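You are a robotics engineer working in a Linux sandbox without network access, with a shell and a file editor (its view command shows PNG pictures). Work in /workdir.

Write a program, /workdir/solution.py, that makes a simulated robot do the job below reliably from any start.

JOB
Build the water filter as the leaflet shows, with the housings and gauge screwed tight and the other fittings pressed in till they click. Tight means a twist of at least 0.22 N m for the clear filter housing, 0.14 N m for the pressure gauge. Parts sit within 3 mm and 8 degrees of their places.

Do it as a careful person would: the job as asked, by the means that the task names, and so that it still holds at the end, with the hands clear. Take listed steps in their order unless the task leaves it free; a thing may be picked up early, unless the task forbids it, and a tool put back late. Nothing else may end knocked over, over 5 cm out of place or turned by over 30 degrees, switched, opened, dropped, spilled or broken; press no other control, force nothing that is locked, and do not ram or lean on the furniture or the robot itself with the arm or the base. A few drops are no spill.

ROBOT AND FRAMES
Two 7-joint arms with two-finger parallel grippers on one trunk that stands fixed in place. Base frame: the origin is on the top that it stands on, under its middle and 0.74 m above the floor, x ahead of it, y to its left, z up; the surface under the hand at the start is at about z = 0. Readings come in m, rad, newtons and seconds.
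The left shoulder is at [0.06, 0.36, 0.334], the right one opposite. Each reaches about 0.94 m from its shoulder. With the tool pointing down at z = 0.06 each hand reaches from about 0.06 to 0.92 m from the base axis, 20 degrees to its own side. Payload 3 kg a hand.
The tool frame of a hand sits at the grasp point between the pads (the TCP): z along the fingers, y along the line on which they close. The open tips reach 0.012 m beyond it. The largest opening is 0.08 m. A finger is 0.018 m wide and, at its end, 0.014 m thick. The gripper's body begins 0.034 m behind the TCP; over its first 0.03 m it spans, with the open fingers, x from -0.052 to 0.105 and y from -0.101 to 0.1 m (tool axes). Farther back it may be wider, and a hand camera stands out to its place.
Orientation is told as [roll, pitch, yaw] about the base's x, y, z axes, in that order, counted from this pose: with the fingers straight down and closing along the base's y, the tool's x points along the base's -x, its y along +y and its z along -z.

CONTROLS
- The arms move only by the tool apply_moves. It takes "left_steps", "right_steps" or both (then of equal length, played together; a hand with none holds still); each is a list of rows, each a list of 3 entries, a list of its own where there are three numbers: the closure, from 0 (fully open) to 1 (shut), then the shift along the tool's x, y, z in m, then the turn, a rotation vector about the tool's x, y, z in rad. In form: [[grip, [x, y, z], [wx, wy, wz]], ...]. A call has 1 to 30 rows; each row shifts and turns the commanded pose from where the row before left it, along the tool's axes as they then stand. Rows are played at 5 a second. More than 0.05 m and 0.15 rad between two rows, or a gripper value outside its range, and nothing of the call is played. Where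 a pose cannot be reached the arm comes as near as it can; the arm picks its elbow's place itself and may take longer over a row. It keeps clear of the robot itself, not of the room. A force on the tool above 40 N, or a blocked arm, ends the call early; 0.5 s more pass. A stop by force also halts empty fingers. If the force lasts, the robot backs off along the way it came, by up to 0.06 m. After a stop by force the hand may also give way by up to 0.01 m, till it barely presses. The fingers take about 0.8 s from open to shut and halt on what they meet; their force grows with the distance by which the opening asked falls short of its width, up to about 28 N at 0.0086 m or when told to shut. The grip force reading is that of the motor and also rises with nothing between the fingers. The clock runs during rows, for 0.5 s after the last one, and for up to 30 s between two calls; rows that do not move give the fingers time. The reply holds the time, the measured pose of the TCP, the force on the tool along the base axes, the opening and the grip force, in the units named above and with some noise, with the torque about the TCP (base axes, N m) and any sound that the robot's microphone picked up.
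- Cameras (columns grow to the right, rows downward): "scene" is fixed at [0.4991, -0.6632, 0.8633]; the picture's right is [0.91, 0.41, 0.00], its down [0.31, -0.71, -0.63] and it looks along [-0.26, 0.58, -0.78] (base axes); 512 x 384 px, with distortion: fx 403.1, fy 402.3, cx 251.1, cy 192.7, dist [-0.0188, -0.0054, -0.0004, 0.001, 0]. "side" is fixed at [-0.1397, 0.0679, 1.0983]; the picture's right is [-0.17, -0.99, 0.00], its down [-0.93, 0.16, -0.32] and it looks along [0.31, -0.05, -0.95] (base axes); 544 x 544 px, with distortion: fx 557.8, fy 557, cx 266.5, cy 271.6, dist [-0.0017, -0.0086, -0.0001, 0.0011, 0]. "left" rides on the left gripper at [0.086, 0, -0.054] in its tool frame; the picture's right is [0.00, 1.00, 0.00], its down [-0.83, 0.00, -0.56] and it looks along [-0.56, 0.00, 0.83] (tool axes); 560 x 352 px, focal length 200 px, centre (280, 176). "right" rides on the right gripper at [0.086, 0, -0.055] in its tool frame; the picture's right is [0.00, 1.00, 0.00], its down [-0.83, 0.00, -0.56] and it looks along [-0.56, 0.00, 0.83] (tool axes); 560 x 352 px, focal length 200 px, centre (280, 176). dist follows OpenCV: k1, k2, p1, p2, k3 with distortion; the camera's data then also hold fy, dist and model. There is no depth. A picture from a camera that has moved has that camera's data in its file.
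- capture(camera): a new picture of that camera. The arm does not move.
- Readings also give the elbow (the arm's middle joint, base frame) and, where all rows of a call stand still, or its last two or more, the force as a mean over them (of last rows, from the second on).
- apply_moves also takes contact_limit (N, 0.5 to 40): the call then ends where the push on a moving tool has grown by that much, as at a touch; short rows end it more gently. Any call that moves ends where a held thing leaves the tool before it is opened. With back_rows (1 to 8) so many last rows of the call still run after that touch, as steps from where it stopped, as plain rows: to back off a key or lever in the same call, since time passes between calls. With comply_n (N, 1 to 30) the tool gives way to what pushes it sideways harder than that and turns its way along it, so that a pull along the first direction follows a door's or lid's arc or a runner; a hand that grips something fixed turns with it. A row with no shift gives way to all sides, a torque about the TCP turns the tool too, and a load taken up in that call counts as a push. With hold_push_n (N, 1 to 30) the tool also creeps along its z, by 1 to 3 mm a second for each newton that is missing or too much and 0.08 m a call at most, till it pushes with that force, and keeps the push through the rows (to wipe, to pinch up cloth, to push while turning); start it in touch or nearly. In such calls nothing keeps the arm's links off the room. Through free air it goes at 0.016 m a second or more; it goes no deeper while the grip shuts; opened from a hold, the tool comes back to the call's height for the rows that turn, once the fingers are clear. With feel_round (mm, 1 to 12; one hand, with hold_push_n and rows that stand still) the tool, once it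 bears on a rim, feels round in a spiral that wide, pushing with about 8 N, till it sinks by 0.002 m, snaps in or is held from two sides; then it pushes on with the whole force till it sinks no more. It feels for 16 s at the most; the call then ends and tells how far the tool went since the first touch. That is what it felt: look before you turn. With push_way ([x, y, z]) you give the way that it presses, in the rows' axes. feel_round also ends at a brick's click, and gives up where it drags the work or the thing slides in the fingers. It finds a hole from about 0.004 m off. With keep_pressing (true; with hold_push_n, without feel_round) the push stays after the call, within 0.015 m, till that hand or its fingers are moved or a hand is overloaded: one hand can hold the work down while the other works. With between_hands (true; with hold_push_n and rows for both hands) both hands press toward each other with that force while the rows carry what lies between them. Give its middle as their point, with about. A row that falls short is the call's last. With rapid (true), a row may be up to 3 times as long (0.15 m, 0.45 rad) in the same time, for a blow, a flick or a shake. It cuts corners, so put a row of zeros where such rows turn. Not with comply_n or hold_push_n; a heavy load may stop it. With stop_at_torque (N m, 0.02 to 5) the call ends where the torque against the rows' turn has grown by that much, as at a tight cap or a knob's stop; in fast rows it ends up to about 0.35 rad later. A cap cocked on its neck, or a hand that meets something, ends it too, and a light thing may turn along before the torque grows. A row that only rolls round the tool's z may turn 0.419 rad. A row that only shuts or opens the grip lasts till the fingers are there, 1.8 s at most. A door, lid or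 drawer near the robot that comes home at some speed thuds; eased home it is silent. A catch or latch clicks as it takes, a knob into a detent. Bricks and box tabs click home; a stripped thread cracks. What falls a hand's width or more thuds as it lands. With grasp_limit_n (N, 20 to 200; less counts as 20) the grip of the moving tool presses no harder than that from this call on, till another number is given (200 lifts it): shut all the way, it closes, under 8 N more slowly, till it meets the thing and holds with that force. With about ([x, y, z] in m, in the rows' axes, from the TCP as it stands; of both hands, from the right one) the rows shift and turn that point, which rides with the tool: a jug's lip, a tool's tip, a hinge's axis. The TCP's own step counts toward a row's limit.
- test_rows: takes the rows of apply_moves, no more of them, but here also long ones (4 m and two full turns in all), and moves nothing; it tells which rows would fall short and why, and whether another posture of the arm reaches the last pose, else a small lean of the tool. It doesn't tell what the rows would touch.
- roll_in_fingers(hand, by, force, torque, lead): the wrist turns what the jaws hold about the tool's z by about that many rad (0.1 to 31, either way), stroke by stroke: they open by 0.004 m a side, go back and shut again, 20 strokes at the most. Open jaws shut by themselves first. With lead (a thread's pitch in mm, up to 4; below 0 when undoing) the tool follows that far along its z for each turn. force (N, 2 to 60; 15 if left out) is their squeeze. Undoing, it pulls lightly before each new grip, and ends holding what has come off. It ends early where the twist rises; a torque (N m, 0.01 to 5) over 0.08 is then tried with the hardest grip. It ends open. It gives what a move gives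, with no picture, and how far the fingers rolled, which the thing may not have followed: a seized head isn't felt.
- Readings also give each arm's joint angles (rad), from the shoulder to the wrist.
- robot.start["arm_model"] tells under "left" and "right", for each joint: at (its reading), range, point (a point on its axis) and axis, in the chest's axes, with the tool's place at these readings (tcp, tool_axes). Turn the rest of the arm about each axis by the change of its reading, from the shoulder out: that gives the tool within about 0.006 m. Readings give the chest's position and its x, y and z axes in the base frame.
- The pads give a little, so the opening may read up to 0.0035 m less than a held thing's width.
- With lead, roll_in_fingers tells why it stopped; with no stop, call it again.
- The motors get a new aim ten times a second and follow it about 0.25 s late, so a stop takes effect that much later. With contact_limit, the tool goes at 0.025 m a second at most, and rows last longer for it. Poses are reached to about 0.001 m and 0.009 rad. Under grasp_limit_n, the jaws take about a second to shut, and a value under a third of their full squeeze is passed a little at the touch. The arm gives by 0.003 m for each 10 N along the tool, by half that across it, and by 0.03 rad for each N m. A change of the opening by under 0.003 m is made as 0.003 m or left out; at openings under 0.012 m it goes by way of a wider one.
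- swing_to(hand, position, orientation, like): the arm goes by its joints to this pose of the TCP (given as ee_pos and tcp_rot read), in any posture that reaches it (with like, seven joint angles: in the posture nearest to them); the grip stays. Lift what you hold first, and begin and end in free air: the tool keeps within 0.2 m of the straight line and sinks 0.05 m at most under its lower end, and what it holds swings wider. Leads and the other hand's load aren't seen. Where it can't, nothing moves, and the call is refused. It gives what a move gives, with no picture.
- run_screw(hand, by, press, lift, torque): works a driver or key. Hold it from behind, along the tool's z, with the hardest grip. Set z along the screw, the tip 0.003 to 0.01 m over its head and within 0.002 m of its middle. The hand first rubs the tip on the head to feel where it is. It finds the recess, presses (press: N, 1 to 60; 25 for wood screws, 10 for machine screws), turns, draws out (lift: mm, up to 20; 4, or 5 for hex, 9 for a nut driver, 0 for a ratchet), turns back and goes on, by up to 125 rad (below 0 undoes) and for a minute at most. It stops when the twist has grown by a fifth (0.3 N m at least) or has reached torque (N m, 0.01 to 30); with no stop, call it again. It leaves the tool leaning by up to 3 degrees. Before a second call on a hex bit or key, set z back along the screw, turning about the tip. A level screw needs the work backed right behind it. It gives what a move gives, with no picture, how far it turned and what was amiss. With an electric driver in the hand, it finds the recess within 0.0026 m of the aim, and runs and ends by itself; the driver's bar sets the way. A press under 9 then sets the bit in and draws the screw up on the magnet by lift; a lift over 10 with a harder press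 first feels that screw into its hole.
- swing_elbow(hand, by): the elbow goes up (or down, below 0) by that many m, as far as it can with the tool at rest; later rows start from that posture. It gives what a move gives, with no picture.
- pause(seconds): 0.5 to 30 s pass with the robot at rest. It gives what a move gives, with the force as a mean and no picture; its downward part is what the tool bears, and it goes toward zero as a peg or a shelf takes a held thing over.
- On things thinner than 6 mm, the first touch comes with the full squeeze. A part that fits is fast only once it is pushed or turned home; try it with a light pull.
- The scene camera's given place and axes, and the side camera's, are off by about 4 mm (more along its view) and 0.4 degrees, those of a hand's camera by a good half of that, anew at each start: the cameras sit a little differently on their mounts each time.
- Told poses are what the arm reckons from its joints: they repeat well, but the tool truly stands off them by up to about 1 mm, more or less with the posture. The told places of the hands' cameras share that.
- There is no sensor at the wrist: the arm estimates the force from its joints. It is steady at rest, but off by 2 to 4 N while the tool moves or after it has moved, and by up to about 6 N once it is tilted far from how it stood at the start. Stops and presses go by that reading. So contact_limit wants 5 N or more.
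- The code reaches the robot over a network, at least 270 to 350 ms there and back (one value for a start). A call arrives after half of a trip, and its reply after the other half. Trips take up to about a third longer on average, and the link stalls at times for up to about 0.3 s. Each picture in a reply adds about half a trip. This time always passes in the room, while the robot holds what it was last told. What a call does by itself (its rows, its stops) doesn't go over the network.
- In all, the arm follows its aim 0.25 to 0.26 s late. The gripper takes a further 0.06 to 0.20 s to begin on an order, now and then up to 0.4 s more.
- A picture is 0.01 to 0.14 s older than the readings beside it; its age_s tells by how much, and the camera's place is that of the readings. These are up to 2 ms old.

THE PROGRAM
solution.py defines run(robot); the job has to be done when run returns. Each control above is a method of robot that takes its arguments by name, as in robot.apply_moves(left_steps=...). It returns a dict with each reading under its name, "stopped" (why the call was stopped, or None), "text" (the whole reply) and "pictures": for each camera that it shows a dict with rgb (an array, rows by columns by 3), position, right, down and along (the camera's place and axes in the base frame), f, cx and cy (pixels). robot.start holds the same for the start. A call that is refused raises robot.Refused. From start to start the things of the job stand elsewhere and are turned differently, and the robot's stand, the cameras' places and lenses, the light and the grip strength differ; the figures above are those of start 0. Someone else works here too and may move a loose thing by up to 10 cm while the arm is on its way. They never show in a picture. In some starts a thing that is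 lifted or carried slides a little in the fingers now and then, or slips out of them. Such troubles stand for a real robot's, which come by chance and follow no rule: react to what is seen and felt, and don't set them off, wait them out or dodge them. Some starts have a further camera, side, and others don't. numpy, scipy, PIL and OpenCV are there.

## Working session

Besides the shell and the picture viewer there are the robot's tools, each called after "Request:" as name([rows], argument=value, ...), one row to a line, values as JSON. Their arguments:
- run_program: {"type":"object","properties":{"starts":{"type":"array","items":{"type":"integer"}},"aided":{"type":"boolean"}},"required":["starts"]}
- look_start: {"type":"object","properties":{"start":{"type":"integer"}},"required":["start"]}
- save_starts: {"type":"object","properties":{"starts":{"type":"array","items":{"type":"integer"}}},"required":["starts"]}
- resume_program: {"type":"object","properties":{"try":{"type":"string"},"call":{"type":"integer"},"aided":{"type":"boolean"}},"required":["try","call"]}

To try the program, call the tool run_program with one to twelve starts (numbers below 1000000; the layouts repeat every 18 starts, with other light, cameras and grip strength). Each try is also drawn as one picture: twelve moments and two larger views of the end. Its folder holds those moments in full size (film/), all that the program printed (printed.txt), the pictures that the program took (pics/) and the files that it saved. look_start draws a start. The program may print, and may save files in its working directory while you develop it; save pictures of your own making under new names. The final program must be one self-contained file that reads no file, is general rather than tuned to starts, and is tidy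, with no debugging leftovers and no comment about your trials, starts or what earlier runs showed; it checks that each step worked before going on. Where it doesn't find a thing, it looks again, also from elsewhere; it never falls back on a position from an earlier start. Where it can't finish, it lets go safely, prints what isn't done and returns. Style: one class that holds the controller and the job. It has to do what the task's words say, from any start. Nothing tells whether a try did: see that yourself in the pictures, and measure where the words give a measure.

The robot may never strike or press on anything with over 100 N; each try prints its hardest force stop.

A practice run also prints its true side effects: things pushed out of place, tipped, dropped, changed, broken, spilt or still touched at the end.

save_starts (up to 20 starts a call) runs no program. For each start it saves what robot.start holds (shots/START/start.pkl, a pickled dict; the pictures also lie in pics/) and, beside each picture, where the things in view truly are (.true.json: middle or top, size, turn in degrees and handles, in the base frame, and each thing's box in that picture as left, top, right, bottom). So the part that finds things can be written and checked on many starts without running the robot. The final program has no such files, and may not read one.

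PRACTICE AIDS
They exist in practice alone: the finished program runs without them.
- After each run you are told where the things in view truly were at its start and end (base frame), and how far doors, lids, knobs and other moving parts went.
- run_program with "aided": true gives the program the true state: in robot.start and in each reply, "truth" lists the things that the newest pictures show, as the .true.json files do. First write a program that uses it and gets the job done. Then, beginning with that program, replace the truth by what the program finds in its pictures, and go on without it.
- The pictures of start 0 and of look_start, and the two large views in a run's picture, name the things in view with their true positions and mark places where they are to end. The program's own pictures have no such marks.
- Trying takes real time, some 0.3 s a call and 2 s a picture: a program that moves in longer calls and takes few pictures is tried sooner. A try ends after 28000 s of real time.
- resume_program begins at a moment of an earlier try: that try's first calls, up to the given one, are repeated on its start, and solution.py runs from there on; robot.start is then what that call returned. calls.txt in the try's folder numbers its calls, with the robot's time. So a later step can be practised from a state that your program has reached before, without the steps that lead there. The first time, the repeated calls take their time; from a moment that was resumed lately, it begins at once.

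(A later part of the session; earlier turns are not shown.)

```bash
cd /workdir; sed -n 420,703p src/60_builder.py; cat src/90_dev.py
```

```text
        held, left = view.tool @ inverse(arm.grip.pose), view.tool[2, 3] - tool[2, 3]
        stuck, sunk = (refit(kind, shifted(held, -drop * Z), [view], leeway(0.001, 0.02), self.things)
                       for drop in (0, left - slack + 0.003))
        if left < 0.035 and sunk.score > stuck.score + 0.08:
            return shifted(tool, (held[2, 3] - sunk.pose[2, 3]) * Z)
        for aside in PECKS:
            left = self.lower(arm, shifted(tool, aside), left + 0.003, left)
            if left < slack:
                return shifted(tool, aside)
        return tool

    def insert(self, arm, tool, depth, click):
        """Lowers the held part into its place and tells whether that worked; if not, it is drawn out again.

        A part that is to click is pressed home. Where no click is heard, a light pull shows whether it is fast.
        """
        def left():
            return self.tool(arm)[2, 3] - tool[2, 3]

        clicks, slack = self.clicks, 0.0065 if click else min(0.004, 0.55 * depth)
        if self.lower(arm, tool, depth + 0.007) > slack and depth:
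            if arm.grip.pose[2, 3] > 0.055:
                tool = self.peck_for_hole(arm, tool, slack)
            if left() > slack:
                tool = self.feel_for_hole(arm, tool, 26 if click else 9)
        if click and self.clicks == clicks and left() < slack:
            self.relax(arm)
            self.glide(arm, shifted(tool, -0.013 * Z), 0.001, contact_limit=27)
        self.relax(arm)
        if self.clicks > clicks if click else left() < slack or not depth:
            return True
        fast = click and left() < 0.002 and self.glide(arm, shifted(arm.aim, 0.007 * Z), 0.001, contact_limit=9)
        if not fast:
            self.glide(arm, shifted(tool, max(depth + 0.01, left() + 0.005) * Z), 0.006)
        return fast

    def put(self, stance, step):
        """Sets the held part down at a stance; if that is its seat, makes sure how it sits there."""
        arm, part = stance.arm, stance.arm.part
        holders = [thing for thing in self.things if thing.kind in ("base", *SOCKETS)]
        holder = min(holders, key=lambda thing: room_round([thing], stance.part[None, :3, 3], 0.1)[0])
        holder = holder if stance.depth or stance.final else None
        goal, click = self.line_up(stance, holder), stance.final and part.kind in PUSH_FITS
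        if not self.insert(arm, goal @ arm.grip.pose, stance.depth, click):
            if holder and holder is not self.base:
                self.lose(holder)
            raise self.failure(arm, f"the {part.kind} did not go in")
        part.pose = self.seated_pose(step) if stance.final else self.tool(arm) @ inverse(arm.grip.pose)
        if click:
            step.part, step.done = part, True
        self.let_go(arm, stance.opening)
        if part.kind == "ring" and self.set_fingers(arm, 0) > THINNEST:
            arm.part, self.things = part, self.others(part)
            raise self.failure(arm, "the ring clings to the fingers")
        if stance.final and not click:
            self.check_seat(arm, part, step)

    def set_down_here(self, arm):
        """Lowers the held part till it bears on whatever is below, and lets go."""
        self.lower(arm, shifted(arm.aim, -arm.aim[2, 3] * Z), arm.aim[2, 3])
        self.relax(arm)
        arm.part.pose = self.tool(arm) @ inverse(arm.grip.pose)
        self.let_go(arm, arm.grip.width + 0.016)

    def let_go(self, arm, opening):
        self.things.append(arm.part)
        arm.part, back = None, arm.aim @ frame(-arm.grip.back * Z)
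        self.play(arm, [opening, *between(arm.aim, back, 0.014), *between(back, shifted(back, 0.04 * Z), 0.014)])

    def check_seat(self, arm, part, step):
        """Looks how a part sits in its place."""
        view = self.look(arm)
        self.track(self.base, view)
        seat, others = self.seated_pose(step), self.others(part)
        if part.kind == "ring":
            down, hung = refit_ring(seat, [view], others)
            if abs(down.score - hung.score) < 0.2:
                down, hung = refit_ring(seat, [view] + self.look_round(seat[:3, 3], 1, (50,)), others)
            seen = hung if hung.score > down.score else down
        else:
            seen = refit(part.kind, seat, [view], leeway(0.001, 0.02), others)
        part.pose = seen.pose
        if (seen.match if part.kind == "ring" else seen.fit) < 0.45:
            raise self.lose(part)

    def come_to_poke(self, stance):
        self.travel(stance)
        self.set_fingers(stance.arm, 0)
        self.sink_to(stance.arm, shifted(stance.tool, 0.03 * Z))

    def push_ring_down(self, ring, step):
        """Presses the high side of a ring off the top of its collar with the fingertips."""
        outward = -level(azimuth_of(ring.pose[:3, 2] * ring.pose[2, 2]))
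        stance = plan_poke(self.scene(ring), self.seat(step, 2)[:3, 3] + 0.025 * (outward + Z), outward)
        if stance.cost == np.inf:
            raise RuntimeError("there is no room to press the ring down")
        arm = stance.arm
        self.come_to_poke(stance)
        tool = self.track(self.base, self.look(arm)) @ stance.tool
        self.glide(arm, shifted(tool, 0.003 * Z))
        self.glide(arm, shifted(tool, -0.013 * Z), 0.0015, contact_limit=24)
        self.glide(arm, shifted(tool, 0.05 * Z), 0.02)
        self.check_seat(arm, ring, step)

    def nudge(self, part, limit):
        """Pushes a part a little with the fingertips to where it is easier to take, if that costs under the limit."""
        scene, rest, hull = self.scene(), self.scene(part), probes(part.kind).hull
        pushes = list(plan_pushes(scene, part))
        for push in pushes:
            moved = make_thing(part.kind, push.result)
            maps, end = relief(rest.things + [moved]), shifted(push.tool, push.result[:3, 3] - part.pose[:3, 3])
            push.cost = hardship(rest, moved) + 0.2 * (push.cost + hand_costs(maps, maps, end[None], SHUT)[0][0])
            before, after = (room_round(rest.things, carry(thing.pose, hull) + 0.004 * Z) for thing in (part, moved))
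            if after.min() < min(before.min(), 0.002) - 0.0005:
                push.cost = np.inf
        push = min(pushes, key=lambda push: push.cost, default=Record(cost=np.inf))
        if push.cost < limit:
            arm, error = push.arm, RuntimeError(f"there is no room to push the {part.kind}")
            self.come_to_poke(push)
            if self.lower(arm, push.tool, 0.03) < 0.002:
                self.glide(arm, shifted(arm.aim, push.shift), 0.004, contact_limit=12)
                part.pose, error = push.result, self.lose(part)
            back = shifted(arm.aim, -0.012 * unit(push.shift))
            self.play(arm, between(arm.aim, back) + between(back, shifted(back, 0.05 * Z), 0.02))
            arm.failures.append(push.tool)
            raise error

    def turned_since(self, arm, posture):
        """The angle by which the hand has turned clockwise since the arm had a posture."""
        tools = joint_frames(arm.chain, joint_line(posture, self.read(arm, "joint angles"), 0.3))[:, 7]
        return -np.sum(wrap(np.diff(np.arctan2(tools[:, 1, 1], tools[:, 0, 1]))))

    def turn_on(self, step, stroke):
        """Turns a gripped part by one stroke. If it stops on the way, lets go and gives the twist that it stood."""
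        arm, axis, start = stroke.arm, step.part.pose[:3, 3], self.read(stroke.arm, "joint angles")
        lead = (HEIGHTS[step.kind][1] - HEIGHTS[step.kind][2]) * MM / THREAD_RUN
        pose, stopped = shifted(self.tool(arm), -0.001 * Z), False
        try:
            free = min(stroke.sweep, THREAD_RUN - 0.5 - step.run)
            if free > 0.1:
                poses = helix(pose, axis, -free, lead * free, stroke.pace)
                stopped, pose = self.play(arm, poses, stop_at_torque=0.8, rapid=stroke.rapid), arm.aim
            rest = stroke.sweep - self.turned_since(arm, start)
            if rest > 0.1:
                stopped = self.play(arm, helix(pose, axis, -rest, lead * rest, 0.06), stop_at_torque=0.5)
        finally:
            step.run += self.turned_since(arm, start)
            self.move_to(step.part, step.part.pose)
        if not stopped:
            return 0
        self.play(arm, [turned(arm.aim, turn(-PROOF_TURN[step.kind] * Z), axis)] * 3)
        twist = self.read(arm, "moment")[2]
        self.set_fingers(arm, stroke.opening)
        return twist - self.read(arm, "moment")[2]

    def screw(self, step):
        """Turns a housing or the gauge down its thread, stroke by stroke, till the twist shows that it is tight."""
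        part = step.part
        for thorough in (False, True):
            stroke = plan_stroke(self.scene(part, thorough=thorough), part.kind, self.seat(step, 2))
            if stroke.cost < 30:
                break
        if stroke.cost == np.inf:
            raise RuntimeError(f"there is no room to turn the {part.kind}")
        arm, stroke.tool = stroke.arm, part.pose @ inverse(self.seat(step, 2)) @ stroke.tool
        stroke.rapid, stroke.pace = (True, 0.3) if stroke.tool[2, 2] < -0.99 else (False, 0.135)
        self.approach(part, stroke)
        start = self.read(arm, "joint angles")
        for _ in range(3 + int((max(THREAD_RUN - step.run, 0) + 3) / stroke.sweep)):
            self.close_on(part, stroke)
            if self.turn_on(step, stroke) > TIGHT_TWIST[part.kind] + 0.15:
                step.stops += 1
                step.done = step.run > 0.95 * THREAD_RUN or step.stops == 3
                break
            sink = arm.aim[2, 3] - (part.pose @ stroke.grip.pose)[2, 3]
            lifted = shifted(arm.aim, 0.003 * Z)
            back = helix(lifted, part.pose[:3, 3], self.turned_since(arm, start), sink, stroke.pace)
            self.play(arm, [stroke.opening, lifted, *back, *[shifted(back[-1], -0.003 * Z)] * 2, 0], rapid=stroke.rapid)
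        if not step.done:
            self.lose(part)
            raise self.failure(arm, f"the {part.kind} does not get tight at the end of its thread")

    # ............................................................ the job

    def plan(self, part, goal, depth, detour, thorough):
        for arm in self.arms:
            if arm.part is part:
                held = {(arm.name, HELD): Record(arm=arm, grip=arm.grip, number=HELD, cost=0)}
                return plan_move(self.scene(arms=[arm], thorough=thorough), part, goal, depth, detour + 3, held)
        return plan_move(self.scene(part, thorough=thorough), part, goal, depth, detour)

    def clearing_move(self, part):
        """The move that puts aside the neighbour which is most in the hand's way at a part, if one is."""
        def ease(*without):
            return hardship(self.scene(part, *without, thorough=True), part)

        near = [thing for thing in self.loose_parts(*HOLDS) if 0 < length(middle_of(thing) - middle_of(part)) < 0.25]
        worst = min(near, key=ease, default=None)
        return self.plan(worst, None, 0, 0, False) if worst and ease(worst) < ease() - 8 else Record(cost=np.inf)

    def choose_move(self, step, detour):
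        """The easiest next move of a fitting part toward a step's seat, or failing that to somewhere else."""
        seat, depth = self.seat(step, 1), (HEIGHTS[step.kind][0] - HEIGHTS[step.kind][1]) * MM
        held = [arm.part for arm in self.arms if arm.part]
        goals = [(seat, False, 12), (seat, True, np.inf)] + [(shifted(seat, 0.005 * Z), True, np.inf)] * (not depth)
        for goal, thorough, enough in goals * (self.tries_in_hand < 6) + [(None, True, np.inf)]:
            best = min((self.plan(part, goal if part.kind == step.kind else None, depth, detour, thorough)
                        for part in held or self.loose_parts(step.kind)), key=lambda move: move.cost)
            if best.cost < enough:
                break
        if not held and (best.cost == np.inf or best.take.cost > 25):
            clearing = self.clearing_move(best.part)
            if clearing.cost < 20:
                return clearing
            self.nudge(best.part, best.cost)
        if held and (best.cost == np.inf or self.tries_in_hand > 8):
            self.set_down_here(next(arm for arm in self.arms if arm.part))
            raise self.lose(held[0])
        if best.cost == np.inf:
            raise LookupError(f"there is no way to get the {step.kind} to its place")
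        return best

    def advance(self, step, attempt):
        """Does the next thing that a step needs."""
        if not self.base:
            self.survey(attempt)
        while self.missing:
            self.find_again(self.missing[0])
        middle = carry(self.seat(step, 2), SHAPES[step.kind].middle)
        part = min(self.loose_parts(step.kind), key=lambda part: length(middle_of(part) - middle), default=None)
        off = middle_of(part) - middle if part else np.ones(3)
        thread = (HEIGHTS[step.kind][1] - HEIGHTS[step.kind][2]) * MM * (step.kind in TIGHT_TWIST)
        if step.part:
            self.screw(step)
        elif length(off - np.clip(off[2], 0, thread) * Z) < 0.003 and step.kind not in PUSH_FITS:
            if thread and abs(off[2] - thread * (1 - step.run / THREAD_RUN)) > 0.0025:
                step.run = THREAD_RUN * np.clip(0.85 - off[2] / thread, 0, 0.85)
            step.part, step.done, part.pose = part, not thread, self.seated_pose(step)
        elif length(off[:2]) < 0.007 and step.kind == "ring":
            self.push_ring_down(part, step)
        else:
            self.tries_in_hand = self.tries_in_hand + 1 if any(arm.part for arm in self.arms) else 0
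            step.run, move = 0.0, self.choose_move(step, 2 + 2 * attempt)
            if not move.take.arm.part:
                self.take(move.part, move.take)
            self.put(move.put, step)

    def complete(self, step):
        hitch = None
        for attempt in range(30):
            try:
                self.advance(step, attempt)
            except (RuntimeError, self.robot.Refused) as error:
                hitch = error
            if step.done:
                return
        raise LookupError(hitch or f"the {step.kind} does not get to its place")

    def stand_clear(self, arm):
        """Sets down whatever a hand still holds and takes the arm away."""
        for attempt in range(4):
            try:
                if arm.part:
                    move = self.plan(arm.part, None, 0, 0, True)
                    if move.cost < np.inf and attempt < 2:
                        self.put(move.put, None)
                    else:
                        self.set_down_here(arm)
                return self.park(arm)
            except (RuntimeError, self.robot.Refused) as error:
                print(f"The {arm.name} arm is not clear yet: {error}.")

    def run(self):
        try:
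            for step in self.steps:
                self.complete(step)
        except LookupError as reason:
            print(f"Not done: {', '.join(step.kind for step in self.steps if not step.done)} ({reason}).")
        for arm in self.arms:
            self.stand_clear(arm)


def run(robot):
    FilterBuilder(robot).run()


# ---- development hooks
import pickle as _pk, time as _tm, traceback as _tb, os as _os
np.set_printoptions(suppress=True, linewidth=220, precision=1)
_D = Record(log=None, truth=[], calls=0, replies=None, time=0, depth=0, b=None, t0=_tm.time())
_KNOWN = ('head pan', 'time', 'left_', 'right_', 'chest', 'left joints allow', 'right joints allow', 'stops so far')
def _log(*a):
    _D.log.write(f"{_D.calls:4d} {_D.time:6.1f} " + " ".join(map(str, a)) + "\n"); _D.log.flush()
def _mm(v): return "[" + " ".join(f"{x*1000:.1f}" for x in v) + "]"
def _true(kind, pose):
    name = {'grey board': 'grey parts', 'blue board': 'blue parts'}.get(kind[:10], kind); kind = kind.replace(' sockets', '')
    mid = carry(pose, SHAPES[kind].middle)
    c = [t for t in _D.truth if name in t['name']]
    if not c: return _mm(mid) + ' tilt%.1f' % (angle_between(pose[:3, 2], Z) / DEG)
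    t = min(c, key=lambda t: length(t['centre'] - mid))
    return f"{_mm(mid)} err{_mm(mid - t['centre'])} tilt {angle_between(pose[:3,2],Z)/DEG:.1f}/{t['tilt']}" + (f" yaw {azimuth_of(pose[:3,0])/DEG:.1f}/{t['yaw']}" if kind not in ROUND else '')
class _Rec:
    def __init__(s, robot):
        s._r = robot; s.start = robot.start; s.Refused = robot.Refused
        s._save('start', {}, robot.start)
    def _save(s, name, k, r):
        if _D.replies:
            if isinstance(r, dict): r = {**r, 'pictures': {c: {**p, 'rgb': cv2.imencode('.png', p['rgb'])[1]} for c, p in (r.get('pictures') or {}).items()}}
            _pk.dump((name, k, r), _D.replies); _D.replies.flush()
    def __getattr__(s, name):
        def call(**k):
            _D.calls += 1
            try: r = getattr(s._r, name)(**k)
            except s.Refused as e:
                s._save(name, k, str(e)); _log('REFUSED', name, str(e)[:150], k if name == 'swing_to' else ''); raise
            s._save(name, k, r)
            if name == 'capture': _D.truth = r.get('truth') or []; _log('  . capture', k['camera']); return r
            _D.time = r['time']; h = k.get('hand') or ('left' if 'left_steps' in k else 'right')
            arm = _D.b.arms[h == 'right']; T = frame(r[h + '_ee_pos'], Rotation.from_euler('xyz', r[h + '_tcp_rot']).as_matrix() @ DOWN)
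            extra = [l[:150] for l in r['text'].split('\n') if not l.startswith(_KNOWN)]
            _log('  .', h[0], 'swing' if name == 'swing_to' else len(k[h + '_steps']), {a: b for a, b in k.items() if not isinstance(b, (list, str))} or '', _mm(T[:3, 3]), 'e' + _mm(T[:3, 3] - arm.aim[:3, 3]), _mm(turn_vector(T[:3, :3] @ arm.aim[:3, :3].T)),
                 'F', r[h + '_contact_force'], 'Mz', r[h + '_moment'][2], 'op %.1f' % (r[h + '_opening'] * 1000), 'dq%.2f' % length(np.subtract(r[h + '_joint angles'], k['like'])) if 'like' in k else '', *(['!'] + extra if extra else []))
            return r
        return call
def _wrap(owner, name, before=None, after=None):
    f = owner[name] if isinstance(owner, dict) else getattr(owner, name)
    def g(*a, **k):
        if before: before(*a, **k)
        try: r = f(*a, **k)
        except Exception as e:
            if not getattr(e, 'told', 0): e.told = 1; _log('HITCH', type(e).__name__, e, '' if type(e) in (RuntimeError, LookupError) else _tb.format_exc())
            raise
        if after: after(r, *a, **k)
        return r
    owner.__setitem__(name, g) if isinstance(owner, dict) else setattr(owner, name, g)
def _st(s): return f"{s.arm.name} {_mm(s.tool[:3,3])} tilt{angle_between(s.tool[:3,2],-Z)/DEG:.0f} op{s.opening*1000:.0f} c{s.cost:.1f}" if hasattr(s, 'tool') else 'held'
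import sys as _sys
_G = globals()
_wrap(_G, 'refit', after=lambda t, kind, pose, *a, **k: _sys._getframe(2).f_code.co_name not in ('fitted', '<genexpr>', 'refit_ring') and _log('    fit', _sys._getframe(2 + (_sys._getframe(2).f_code.co_name == 'refit_near')).f_code.co_name, kind, 's%.2f f%.2f' % (t.score, t.fit), 'd' + _mm(middle_of(t) - carry(pose, t.shape.middle)), _true(kind, t.pose)))
_wrap(_G, 'refit_held', before=lambda kind, pose, *a: _log('    prior', kind, _true(kind, pose)), after=lambda t, kind, *a: _log('    held', kind, 's%.2f f%.2f' % (t.score, t.fit), _true(kind, t.pose)))
_wrap(_G, 'refit_ring', after=lambda r, *a: _log('    ringfit down %.2f hung %.2f m%.2f' % (r[0].score, r[1].score, max(r[0].match, r[1].match)), _true('ring', r[0].pose)))
_wrap(_G, 'search', after=lambda t, kind, *a, **k: _log('  search', kind, t and 's%.2f f%.2f ' % (t.score, t.fit) + _true(kind, t.pose)))
_wrap(_G, 'plan_way', after=lambda w, *a: _log('  way c%.1f' % w.cost, [round(r.tool[2, 3] * 1000) for r in getattr(w, 'rungs', [])]))
_wrap(_G, 'plan_stroke', after=lambda s, sc, kind, p: _log('STROKE', kind, s.cost < 1e9 and _st(s) + ' sweep%.0f' % (s.sweep / DEG)))
_wrap(FilterBuilder, 'choose_move', after=lambda m, *a: _log('MOVE', m.part.kind, _st(m.take), '->', _st(m.put), 'final' * m.put.final, 'w%.0f z%.0f gc%.1f' % (m.put.grip.width * 1000, m.put.grip.pose[2,3] * 1000, m.put.grip.cost), 'cpu%.0f real%.0f' % (_tm.process_time(), _tm.time() - _D.t0)))
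_wrap(FilterBuilder, 'advance', after=lambda r, b, step, n: step.done and _log('DONE', step.kind, 'run%.2f' % (step.run / 2 / math.pi) if step.run else ''))
def _peek(b, arm, *names):
    b.robot.capture(camera=arm.name); _log('    TRUE', [(t['name'].split()[-1], _mm(t['centre']), t['yaw'], t['tilt']) for t in _D.truth if any(n in t['name'] for n in names) and length((t['centre'] - b.tool(arm)[:3, 3])[:2]) < (0.2 if 'base' in t['name'] else .07)])
_wrap(FilterBuilder, 'come_to_poke', before=lambda b, s: _log('MOVE poke', _st(s), *([_mm(s.shift), _mm(s.result[:3, 3])] if hasattr(s, 'shift') else [])))
_wrap(FilterBuilder, 'survey'); _wrap(FilterBuilder, 'park')
_wrap(FilterBuilder, 'turn_on', after=lambda r, b, step, s: r and _log('TWIST %.2f run%.2f' % (r, step.run / 2 / math.pi)))
def run(robot, record=True):
    _D.log = open('log.txt' if record else '/tmp/replay.txt', 'w'); _D.replies = record and open('replies.pkl', 'wb')
    _D.b = FilterBuilder(_Rec(robot))
    if 'DEV_SETUP' in _G: DEV_SETUP(_D.b)
    try: _D.b.run()
    except SystemExit: pass
    finally: _log('END', sum(s.done for s in _D.b.steps), 'cpu%.0f real%.0f' % (_tm.process_time(), _tm.time() - _D.t0))
```

```bash
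cd /workdir; cat src/36_track.py src/34_search.py
```

```text
WIDE_SPREADS = (5, 4, 3, 2, 1.5, 1, 1)
RESTING_PLAY = leeway((0.003, 0.003, 0.0003), 0.03)


def refit(kind, pose, views, play, screens=(), spreads=(3, 2.5, 2, 1.5, 1, 1)):
    """The thing as the views show it near a known pose, with a `score` of about 1 if it is there."""
    thing = make_thing(kind, pose, play, screens)
    refine([(view, thing) for view in views], spreads)
    thing.score = (rate_poses(kind, thing.pose[None], views)[0] + thing.fit) / CLEAR_SCORE.get(kind, 1.75)
    return thing


def refit_near(kind, pose, views, play, screens, spreads=(3, 2.5, 2, 1.5, 1, 1)):
    """As refit, but the thing may also have slid along by a centimetre or so."""
    seen = refit(kind, pose, views, play, screens, spreads)
    if seen.score > 0.9:
        return seen
    slides = np.array([shifted(pose, (x * MM, y * MM, 0)) for x, y in itertools.product(range(-12, 13), repeat=2)])
    slid = refit(kind, slides[rate_poses(kind, slides, views).argmax()], views, play, screens)
    return slid if slid.score > max(seen.score + 0.15, 0.7) else seen


def refit_held(kind, pose, view, wobble, dice):
    """A held part as its hand's camera shows it. It may have slid down between the pads or, less likely, turned."""
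    def oddity(poses):
        moves = (poses @ np.append(local(pose, pivot), 1))[:, :3] - pivot
        turns = Rotation.from_matrix(poses[:, :3, :3] @ pose[:3, :3].T).as_rotvec()
        sizes = np.hstack([moves @ axes, turns @ axes]) / spreads * (1, 1, 1, 1, 1, kind not in ROUND)
        sizes[:, 2] = sizes[:, 2].clip(-3)
        return 0.03 * np.log1p(sizes ** 2).sum(1)

    def fitted(guess):
        play = leeway(1.6 * spreads[:3], spreads[3:], axes)
        play[:3, 3:] = np.cross(play[3:, 3:].T, carry(guess, SHAPES[kind].middle) - pivot).T
        return refit(kind, guess, [view], play, (), (4, 3, 2.5, 2, 1.5, 1))

    across, pivot = view.tool[:3, 1], view.tool[:3, 3]
    ahead = unit(np.cross(across, Z))
    axes = np.column_stack([ahead, across, np.cross(ahead, across)])
    spreads = np.array([0.0015, 0.0007, 0.0015, min(wobble, 0.015), wobble, 0.03])
    hold_left = carry(pose, probes(kind).hull)[:, 2].max() - carry(view.tool, FINGER_POINTS)[:, 2].min()
    steps = dice.standard_t(2, (900, 6)) * spreads * (1, 0, 1, 0, 1, kind not in ROUND) * (dice.random((900, 6)) < 0.7)
    steps[:, 2] = [*steps[:500, 2].clip(None, 0.008), *-dice.uniform(0.004, np.clip(hold_left, 0.005, 0.035), 400)]
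    guesses = np.array([shifted(turned(pose, turn(axes @ step[3:]), pivot), axes @ step[:3]) for step in steps])
    merits = rate_poses(kind, guesses, [view]) - oddity(guesses)
    picks = [*np.argsort(-merits[:500])[[0, 3, 10]], *500 + np.argsort(-merits[500:])[[0, 5]]]
    return max(map(fitted, [pose, *guesses[picks]]), key=lambda thing: thing.score - oddity(thing.pose[None])[0])


def circle(radius, height, count):
    return np.array([radius * spin[:, 0] + height * Z for spin in spins(count)]) * MM


def refit_ring(seat, views, screens):
    """A ring round its collar as the views show it, once as down on its seat and once as hung up on one side.

    Its `match` tells how well it accounts for all the orange round the collar.
    """
    def fitted(pose, play):
        ring, expected = refit("ring", pose, views, play, screens), []
        line = carry(ring.pose, circle(26.8, 2, 120))
        for view, points in zip(views, zones):
            gaps = project(view, points)[:, None] - project(view, line[in_sight(view, line, screens)])
            gaps *= local(camera_pose(view), pose[:3, 3])[2] / view.focal / 0.002
            expected += list(np.exp(-np.sum(gaps ** 2, 2)).max(1, initial=0))
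        ring.match = orange @ expected / math.sqrt((np.dot(expected, expected) + 1) * (orange @ orange + 5))
        ring.score = ring.match + ring.fit
        return ring

    zone = carry(seat, np.vstack([circle(r, z, 60) for r in range(23, 32, 2) for z in range(1, 22, 4)]))
    zones, middle = [zone[in_sight(view, zone)] for view in views], carry(seat, SHAPES["ring"].middle)
    orange = (TONE_TABLE["orange"] + TONE_TABLE["red"])[np.concatenate(list(map(tones_at, views, zones)))]
    askew = [shifted(turned(seat, turn(0.28 * spin[:, 0]), middle), 0.0085 * Z) for spin in spins(12)]
    return (fitted(seat, leeway((0.001, 0.001, 0.0004), 0.01)),
            max((fitted(pose, leeway(0.001, 0.05)) for pose in askew), key=lambda ring: ring.score))


# --------------------------------------------------------- finding things

CLEAR_SCORE = {"base": 1.5, "leaflet": 1.6, "grey board": 1.3, "blue board": 1.45, "spout": 1.45, "elbow": 1.5}
PLAIN = ("white", "steel", "black")
MOUNT_DOUBT = (0.003, 0.003)


def grain_map(view):
    """How strongly, and along which doubled angle, edges run near each pixel."""
    xx, yy, xy = (cv2.transform(a * b, np.ones((1, 3))) for a, b in
                  ((view.slope_x, view.slope_x), (view.slope_y, view.slope_y), (view.slope_x, view.slope_y)))
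    scale = view.free / (1.3 * cv2.GaussianBlur(xx + yy, (0, 0), 2.5) + 2 * view.faint ** 2)
    return cv2.GaussianBlur(cv2.merge([(yy - xx) * scale, -2 * xy * scale]), (0, 0), 1.2)


def read_view(picture, mount, tool, opening):
    view = make_view(picture, mount, tool, opening)
    view.tones, view.grain = tone_map(view), grain_map(view)
    return view


@functools.lru_cache(None)
def probes(kind):
    """A few points of a thing's faces, edges and axes, enough to rate many poses quickly."""
    shape = SHAPES[kind]
    faces = skin(shape, 400)
    colours, picks, weights = np.array(faces.colours), [], []
    for colour in sorted(set(faces.colours) - {None}):
        own = np.flatnonzero(colours == colour)
        share = len(own) / len(colours)
        chosen = own[np.unique(np.linspace(0, len(own) - 1, 8 + int(90 * share)).astype(int))]
        picks += list(chosen)
        weights += [(share + 0.18) / len(chosen)] * len(chosen)
    main = "white" if kind == "gauge" else max(set(colours[picks]), key=list(colours).count)
    stride = 1 + (len(shape.points) + 2 * len(shape.side_rod)) // 110
    rims, side_rod = shape.points[::stride], shape.side_rod[::stride]
    ways = np.array([way for way in itertools.product((-1, 0, 1), repeat=3) if any(way)])
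    open_to = np.array([cast(shape, shape.middle + way, rims - shape.middle - way, 0.15 * MM).min(1) > 1 for way in ways])
    return Record(points=faces.points[picks], normals=faces.normals[picks], weights=np.array(weights) / sum(weights),
                  colours=colours[picks], main_colour=main, hull=np.vstack([faces.points[::4], rims]), rims=rims,
                  rim_ways=shape.tangents[::stride], ways=ways / np.linalg.norm(ways, axis=1)[:, None], open_to=open_to,
                  spine=shape.start[side_rod] + shape.axis[side_rod] * shape.side_height[::stride, None], side_rod=side_rod)


def rate_poses(kind, poses, views):
    """How well the colours and edges of the views agree with the thing at each pose; about 1 at best."""
    shape, probe = SHAPES[kind], probes(kind)
    total, weight = np.zeros(len(poses)), np.full(len(poses), 1e-6)
    tangents = np.float32(np.vstack([probe.rim_ways] + [shape.axis[probe.side_rod]] * 2).T)
    for view in views:
        height, width = view.tones.shape
        seen = inverse(camera_pose(view))[:3] @ poses
        eyes = np.float32(-np.einsum("nij,ni->nj", seen[:, :, :3], seen[:, :, 3]))
        turns, shifts = np.split(np.float32(lens_of(view) @ seen), [3], axis=2)

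        def places(points):
            x, y, z = (turns @ np.float32(points) + shifts).transpose(1, 0, 2)
            x, y = x / np.maximum(z, 1e-3), y / np.maximum(z, 1e-3)
            return x, y, np.int32(y.clip(0, height - 1) + 0.5) * width + np.int32(x.clip(0, width - 1) + 0.5)

        tones = view.tones.ravel()[places(probe.points.T)[2]]
        facing = np.maximum(eyes @ probe.normals.T - np.sum(probe.points * probe.normals, 1), 0) * probe.weights
        match = np.empty(tones.shape, np.float32)
        for colour in set(probe.colours):
            match[:, probe.colours == colour] = TONE_TABLE[colour][tones[:, probe.colours == colour]]
        shown = facing * (tones != UNSEEN) / (facing.sum(1, keepdims=True) + 1e-9)

        across = np.cross(shape.axis, eyes[:, None] - shape.start)
        across = (across * (shape.radius / (np.linalg.norm(across, axis=2) + 1e-9))[..., None])[:, probe.side_rod]
        edges = np.concatenate([np.broadcast_to(probe.rims, (len(poses),) + probe.rims.shape),
                                probe.spine + across, probe.spine - across], 1)
        x, y, index = places(edges.transpose(0, 2, 1))
        dx, dy, dz = (turns @ tangents).transpose(1, 0, 2)
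        dx, dy = dx - x * dz, dy - y * dz
        run = np.hypot(dx, dy) + 1e-9
        grain = view.grain.reshape(-1, 2)[index]
        along = (grain[..., 0] * (dx * dx - dy * dy) + grain[..., 1] * 2 * dx * dy) / run ** 2
        run[:, :len(probe.rims)] *= probe.open_to[np.argmax((eyes - shape.middle) @ probe.ways.T, 1)]

        nearness = 1 / np.linalg.norm(eyes - shape.middle, axis=1).clip(0.15) ** 2
        run /= run.sum(1, keepdims=True)
        total += nearness * (0.5 * np.sum(shown * match, 1) + np.sum(run * along, 1))
        weight += nearness * (0.1 + 0.9 * np.maximum(shown.sum(1), 0.9 * np.sum(run * view.free.ravel()[index], 1)))
    return total / weight


def floor_under(points, things):
    """The height of the base's deck for points over it, else that of the table."""
    bases = [thing for thing in things if thing.kind == "base"]
    return DECK * MM * (room_round(bases, points * (1, 1, 0) + 0.02 * Z, 0.005) < 0.005)


def twins_of(kind, things):
    """The middles of the known things that could be taken for one of this kind."""
    return [middle_of(thing) for thing in things if thing.kind == kind or {thing.kind, kind} == set(SOCKETS)]


def patches(kind, views, low, high, others):
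    """Yields clusters of points at which the views agree on the thing's main colour, the likeliest first."""
    reach, colour = SHAPES[kind].reach, probes(kind).main_colour
    step, top = max(0.003, reach / 15), 1.6 * min(reach, 0.06)
    heights = np.arange(0.005, top + DECK * MM * (kind not in FURNITURE), top / 8)
    columns, rows = np.int32((np.subtract(high, low)[:2]) / step) + 1
    spots = np.stack(np.meshgrid(low[0] + step * np.arange(columns), low[1] + step * np.arange(rows), heights), -1)
    bulky = ("housing", "leaflet", *COLLARS) + ("base",) * (colour in PLAIN)
    hulls = [carry(thing.pose, probes(thing.kind).hull) for thing in others if thing.kind in bulky]
    tally = np.zeros((rows, columns, len(heights), 2), np.float32)
    for view in views:
        bare = view.free.copy()
        for corners in hulls:
            corners = corners[local(camera_pose(view), corners)[:, 2] > 0.03]
            if len(corners):
                cv2.fillConvexPoly(bare, cv2.convexHull(np.int32(project(view, corners))), 0)
        camera = lens_of(view) @ inverse(camera_pose(view))[:3]
        image = cv2.merge([TONE_TABLE[colour][view.tones] * bare, bare])
        for k, height in enumerate(heights):
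            plane = camera @ np.array([[step, 0, low[0]], [0, step, low[1]], [0, 0, height], [0, 0, 1]])
            tally[:, :, k] += cv2.warpPerspective(image, plane, (columns, rows), flags=cv2.WARP_INVERSE_MAP | cv2.INTER_LINEAR)
    votes = (tally[..., 0] / (tally[..., 1] + 0.5)) ** 2
    likely = votes > 0.05
    votes[likely] *= room_round([t for t in others if "board" not in t.kind], spots[likely]) > 0.004
    votes[likely] *= spots[likely][:, 2] < floor_under(spots[likely], others) + top
    for twin in twins_of(kind, others):
        votes *= np.linalg.norm(spots[..., :2] - twin[:2], axis=3) > (0.14 if kind in SOCKETS else 0.04)
    wider = cv2.getStructuringElement(cv2.MORPH_ELLIPSE, (2 * int(1.1 * reach / step) + 1,) * 2)
    peaks = cv2.morphologyEx(cv2.GaussianBlur(votes, (0, 0), 0.25 * reach / step), cv2.MORPH_TOPHAT, wider).max(2)
    while peaks.max() > 0.005:
        away = np.linalg.norm(spots[..., 0, :2] - spots[np.unravel_index(peaks.argmax(), peaks.shape)][0, :2], axis=2)
        peaks[away < reach] = 0
        yield spots[away < 0.8 * reach].reshape(-1, 3), votes[away < 0.8 * reach].ravel().astype(float) ** 2 + 1e-9


def scatter(kind, spots, votes, count, others, dice):
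    """Random poses of a thing at rest that pass through the spots."""
    probe = probes(kind)
    yaw, spin = dice.uniform(-math.pi, math.pi, (2, count))
    draw = dice.random(count) * (kind not in FURNITURE)
    tilt = np.where(draw < 0.25, 0, np.where(draw < 0.65, math.pi / 2, np.arccos(dice.uniform(-1, 1, count))))
    spin = np.where(draw < 0.65, np.sign(spin) * tilt, spin)
    yaw = yaw / 5 - math.pi / 2 if kind in FURNITURE and kind != "base" else yaw
    poses = np.tile(np.eye(4), (count, 1, 1))
    poses[:, :3, :3] = Rotation.from_euler("ZYZ", np.column_stack([yaw, tilt, spin])).as_matrix()
    anchors = dice.choice(probe.points[probe.colours == probe.main_colour], (12, count)).mean(0)
    through = dice.choice(spots, (12, count), p=votes / votes.sum()).mean(0)
    poses[:, :3, 3] = through - np.einsum("nij,nj->ni", poses[:, :3, :3], anchors)
    poses[:, 2, 3] += floor_under(through, others) + dice.uniform(0, 0.016, count) - foot_of(kind, poses)
    poses[:, 2, 3] *= kind not in FURNITURE
    return poses


def foot_of(kind, poses):
    return (poses[..., 2, :3] @ probes(kind).hull.T).min(-1) + poses[..., 2, 3]


def landmarks(kind, poses):
    """Points of a thing that tell its poses apart, whatever its turn about a round axis."""
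    shape = SHAPES[kind]
    ways = [Z, -Z] + [X] * (kind not in ROUND)
    return (poses[:, :3, :3] @ (shape.middle + 0.7 * shape.reach * np.array(ways)).T + poses[:, :3, 3:]).reshape(len(poses), -1)


def climb(kind, poses, rate, dice, keep=15, rounds=11):
    """Improves the best of the poses by ever smaller random steps. Gives a few unlike ones, the best first."""
    shape, flat = SHAPES[kind], kind in FURNITURE
    scores = rate(poses)
    for stage in np.linspace(0, 1, rounds):
        marks, open_scores, best = landmarks(kind, poses), scores.copy(), []
        while len(best) < keep * 0.2 ** stage and np.isfinite(open_scores.max()):
            best.append(open_scores.argmax())
            open_scores[np.linalg.norm(marks - marks[best[-1]], axis=1) < 0.6 * shape.reach] = -np.inf
        poses, scores = poses[best], scores[best]
        if stage == 1:
            return poses
        young = np.repeat(poses, 14 * keep // max(len(poses), keep // 3), 0)
        steps = 0.25 * 0.25 ** stage * dice.standard_t(3, (len(young), 6)) * (dice.random((len(young), 6)) < 0.6)
        steps *= (0.08, 0.08, 0, 0, 0, 0.5) if flat else np.append(shape.half.clip(0.012, 0.04), (1.3, 1.3, 1.3))
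        change = np.tile(np.eye(4), (len(young), 1, 1))
        change[:, :3, :3] = Rotation.from_rotvec(steps[:, 3:]).as_matrix()
        pivots = dice.choice(probes(kind).points, (2, len(young))).mean(0)
        change[:, :3, 3] = steps[:, :3] + pivots - np.einsum("nij,nj->ni", change[:, :3, :3], pivots)
        young = young @ change
        poses, scores = np.concatenate([poses, young]), np.concatenate([scores, rate(young)])


def leeway(shift, spin, axes=np.eye(3)):
    """How far a pose may be off: metres along and radians about the given axes."""
    return np.kron(np.eye(2), axes) * np.concatenate([np.ones(3) * shift, np.ones(3) * spin])


def refine(sightings, spreads=(2.5, 2, 1.5, 1, 1), mounts=()):
    """Moves things, and camera mounts, within their leeway till their outlines lie on the pictures' edges.

    A sighting is a view and a thing with shape, pose, leeway and screens. Each thing is also given
    `fit`, the share of its outline that lies on an edge, and `shown`, the length of that outline.
    """
    things = list({id(thing): thing for _, thing in sightings}.values())
    columns = {id(item): 6 * k + np.arange(6) for k, item in enumerate(things + list(mounts))}
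    moved = np.zeros(6 * len(columns))
    for spread in spreads:
        stiffness, pull = np.eye(len(moved)), -moved
        for thing in things:
            thing.fit, thing.shown = 0.0, 1e-9
        for view, thing in sightings:
            points, pixels, normals = trace(view, thing.shape, thing.pose, thing.screens)
            if len(points) < 4:
                continue
            offsets, clear = find_edges(view, pixels, normals, spread)
            rates, camera = pixel_rates(view, points, normals), camera_pose(view)
            slopes = np.hstack([rates, np.cross(points - carry(thing.pose, thing.shape.middle), rates)]) @ thing.leeway
            index = columns[id(thing)]
            if id(view.mount) in columns:
                turning = np.cross(points - camera[:3, 3], rates)
                slopes = np.hstack([slopes, -np.hstack([rates, turning]) @ leeway(*MOUNT_DOUBT, camera[:3, :3])])
                index = np.concatenate([index, columns[id(view.mount)]])
            weights = clear / (1 + (offsets / (0.6 * spread)) ** 2) ** 2 / (0.5 + spread) ** 2 * min(1, 150 / len(points))
            stiffness[np.ix_(index, index)] += slopes.T @ (slopes * weights[:, None])
            pull[index] += slopes.T @ (weights * offsets)
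            zoom = np.linalg.norm(rates, axis=1) * MM
            thing.fit += np.sum(zoom * clear / (1 + (offsets / (0.8 + 0.3 * zoom)) ** 4))
            thing.shown += zoom.sum()
        step = np.linalg.solve(stiffness, pull)
        moved += step
        for thing in things:
            change = thing.leeway @ step[columns[id(thing)]]
            thing.pose = shifted(turned(thing.pose, turn(change[3:]), carry(thing.pose, thing.shape.middle)), change[:3])
            thing.fit /= thing.shown
        for mount in mounts:
            change = leeway(*MOUNT_DOUBT) @ step[columns[id(mount)]]
            mount.error = mount.error @ frame(change[:3], turn(change[3:]))


def make_thing(kind, pose, play=None, screens=()):
    return Record(kind=kind, shape=SHAPES[kind], pose=pose, leeway=play, screens=list(screens), fit=0.0, shown=0.0)


def middle_of(thing):
    return carry(thing.pose, thing.shape.middle)


def room_round(things, points, enough=0.03):
    """Distances from points to the nearest of the things, as far as they are under `enough`."""
    room = np.full(len(points), enough)
    for thing in things:
        own = local(thing.pose, points)
        near = np.flatnonzero(np.all(np.abs(own - thing.shape.middle) < thing.shape.half + enough, 1))
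        if len(near):
            room[near] = np.minimum(room[near], clearance(thing.shape, own[near]))
    return room


def best_views(views, place, count=5):
    ranked = sorted(views, key=lambda view: length(camera_pose(view)[:3, 3] - place) + (not in_sight(view, place[None])[0]))
    return ranked[:count]


def socket_feet(kind, things):
    """Where the foot of a fitting is when it stands in one of the boards' sockets."""
    stem, radius = STEMS.get(kind, (0, 0))
    return [carry(thing.pose, np.array([x, y, top - stem]) * MM) for thing in things
            for x, y, top, bore in SOCKETS.get(thing.kind, ()) if 0 < bore - radius < 1]


def likely_poses(kind, things, dice):
    """Guesses for the things whose colour alone does not give them away."""
    if kind == "leaflet":
        return [frame((x, y, 0), turn(yaw * Z)) for x, y, yaw in dice.uniform((0.45, -0.2, -1.75), (0.75, 0.3, -1.4), (600, 3))]
    return [frame(foot, turn(spin * Z) @ turn(0.06 * Y)) for foot in socket_feet(kind, things)
            for spin in np.arange(0, 2 * math.pi, 0.1) if kind == "spout"]


def resting(kind, others):
    """A rating of how natural poses are for a thing at rest, and the leeway that it has there."""
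    feet = np.reshape(socket_feet(kind, others), (-1, 1, 3))
    twins = np.reshape(twins_of(kind, others), (-1, 1, 3))
    apart = 0.22 if kind in SOCKETS else 0.02 if kind == "ring" else 0.045

    def natural(poses):
        foot, middles = foot_of(kind, poses), poses[:, :3, :3] @ SHAPES[kind].middle + poses[:, :3, 3]
        floor, upright = floor_under(middles, others), poses[:, 2, 2] > 0.98
        afloat = np.clip(foot - floor - 0.018, 0, 0.005) + np.maximum(-0.002 - foot, 0)
        averted = (poses[:, 0, 1] < 0.7) * (kind in FURNITURE[1:])
        propped = (middles[:, 2] > floor + 0.04) * ~upright * (kind == "spout")
        socketed = np.exp(-np.sum((poses[:, :3, 3] - feet) ** 2, 2) / 0.003 ** 2).sum(0) * upright
        taken = np.sum(np.linalg.norm(middles - twins, axis=2) < apart, 0)
        return 0.03 * (poses[:, 2, 2] > 0.99) + 0.3 * socketed - 0.4 * propped - 20 * afloat - averted - taken

    return natural, leeway((0.01, 0.01, 0), 0.05 * Z) if kind in FURNITURE else leeway(0.004, 0.15)


def settle(kind, poses, views, others, dice, prior=None):
    """The thing at the best pose to be reached from the guesses, with a `score` of about 1 if it is there."""
    def rate(poses):
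        return rate_poses(kind, poses, views) + natural(poses)

    natural, play = prior or resting(kind, others)
    views = best_views(views, carry(poses.mean(0), SHAPES[kind].middle), 10 if kind == "leaflet" else 5)
    found = [make_thing(kind, pose, play, others) for pose in climb(kind, poses, rate, dice)]
    for thing in found:
        refine([(view, thing) for view in views])
        overlap = np.mean(room_round(others, carry(thing.pose, probes(kind).hull)) < -0.003)
        halo = middle_of(thing) + 1.2 * thing.shape.reach * np.array([level(k * math.pi / 8) for k in range(16)])
        alike = np.mean([TONE_TABLE[probes(kind).main_colour][tones_at(view, halo)] for view in views])
        evidence = rate(thing.pose[None])[0] + thing.fit - 0.4 * alike
        thing.score = evidence / CLEAR_SCORE.get(kind, 1.75) - min(0.3, 2 * overlap)
    return max(found, key=lambda thing: thing.score)


def search(kind, views, low, high, others, dice, hints=(), tries=6):
    """Looks for a thing within an area, first at the hinted poses. Gives the best match, or None."""
    found = [settle(kind, np.array(hints), views, others, dice)] if len(hints) else []
    for spots, votes in itertools.islice(patches(kind, views, low, high, others), tries):
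        if any(thing.score > 0.9 for thing in found):
            break
        found.append(settle(kind, scatter(kind, spots, votes, 600, others, dice), views, others, dice))
    best = max(found, key=lambda thing: thing.score, default=None)
    if best:
        again = scatter(kind, middle_of(best)[None], np.ones(1), 900 if best.score < 1 else 200, others, dice)
        flips = [best.pose @ turned(np.eye(4), turn(math.pi * axis), best.shape.middle + slide * MM * Z)
                 for axis in ([Z] if kind in FURNITURE else [X, Y, Z, unit(X + Z), unit(X - Z)])
                 for slide in (-14, -9, -4, 0, 4)]
        best = settle(kind, np.concatenate([again, flips, [best.pose]]), views, others, dice)
    return best


def pad_sighting(view):
    """The open fingers in their own camera's picture: they show how that camera sits on its mount."""
    pads = Record(shape=PAD_LINES, pose=view.tool, leeway=leeway(1e-4, 0), screens=[])
    return Record(**{**vars(view), "free": np.ones_like(view.free)}), pads


def table_edge(views, origin, outward, span):
    """How far from the origin the wooden top ends in one direction, judged over a strip to the left of that line."""
    steps = np.arange(0, 0.6, 0.004)
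    spots = origin + steps[:, None, None] * outward + np.linspace(0, span, 40)[:, None] * np.cross(Z, outward)
    tones = np.array([tones_at(view, spots) for view in views])
    wooden = (TONE_TABLE["wood"] + TONE_TABLE["orange"])[tones] - 0.3 * (tones != UNSEEN)
    return steps[np.argmax(np.cumsum(wooden.sum((0, 2))))]
```

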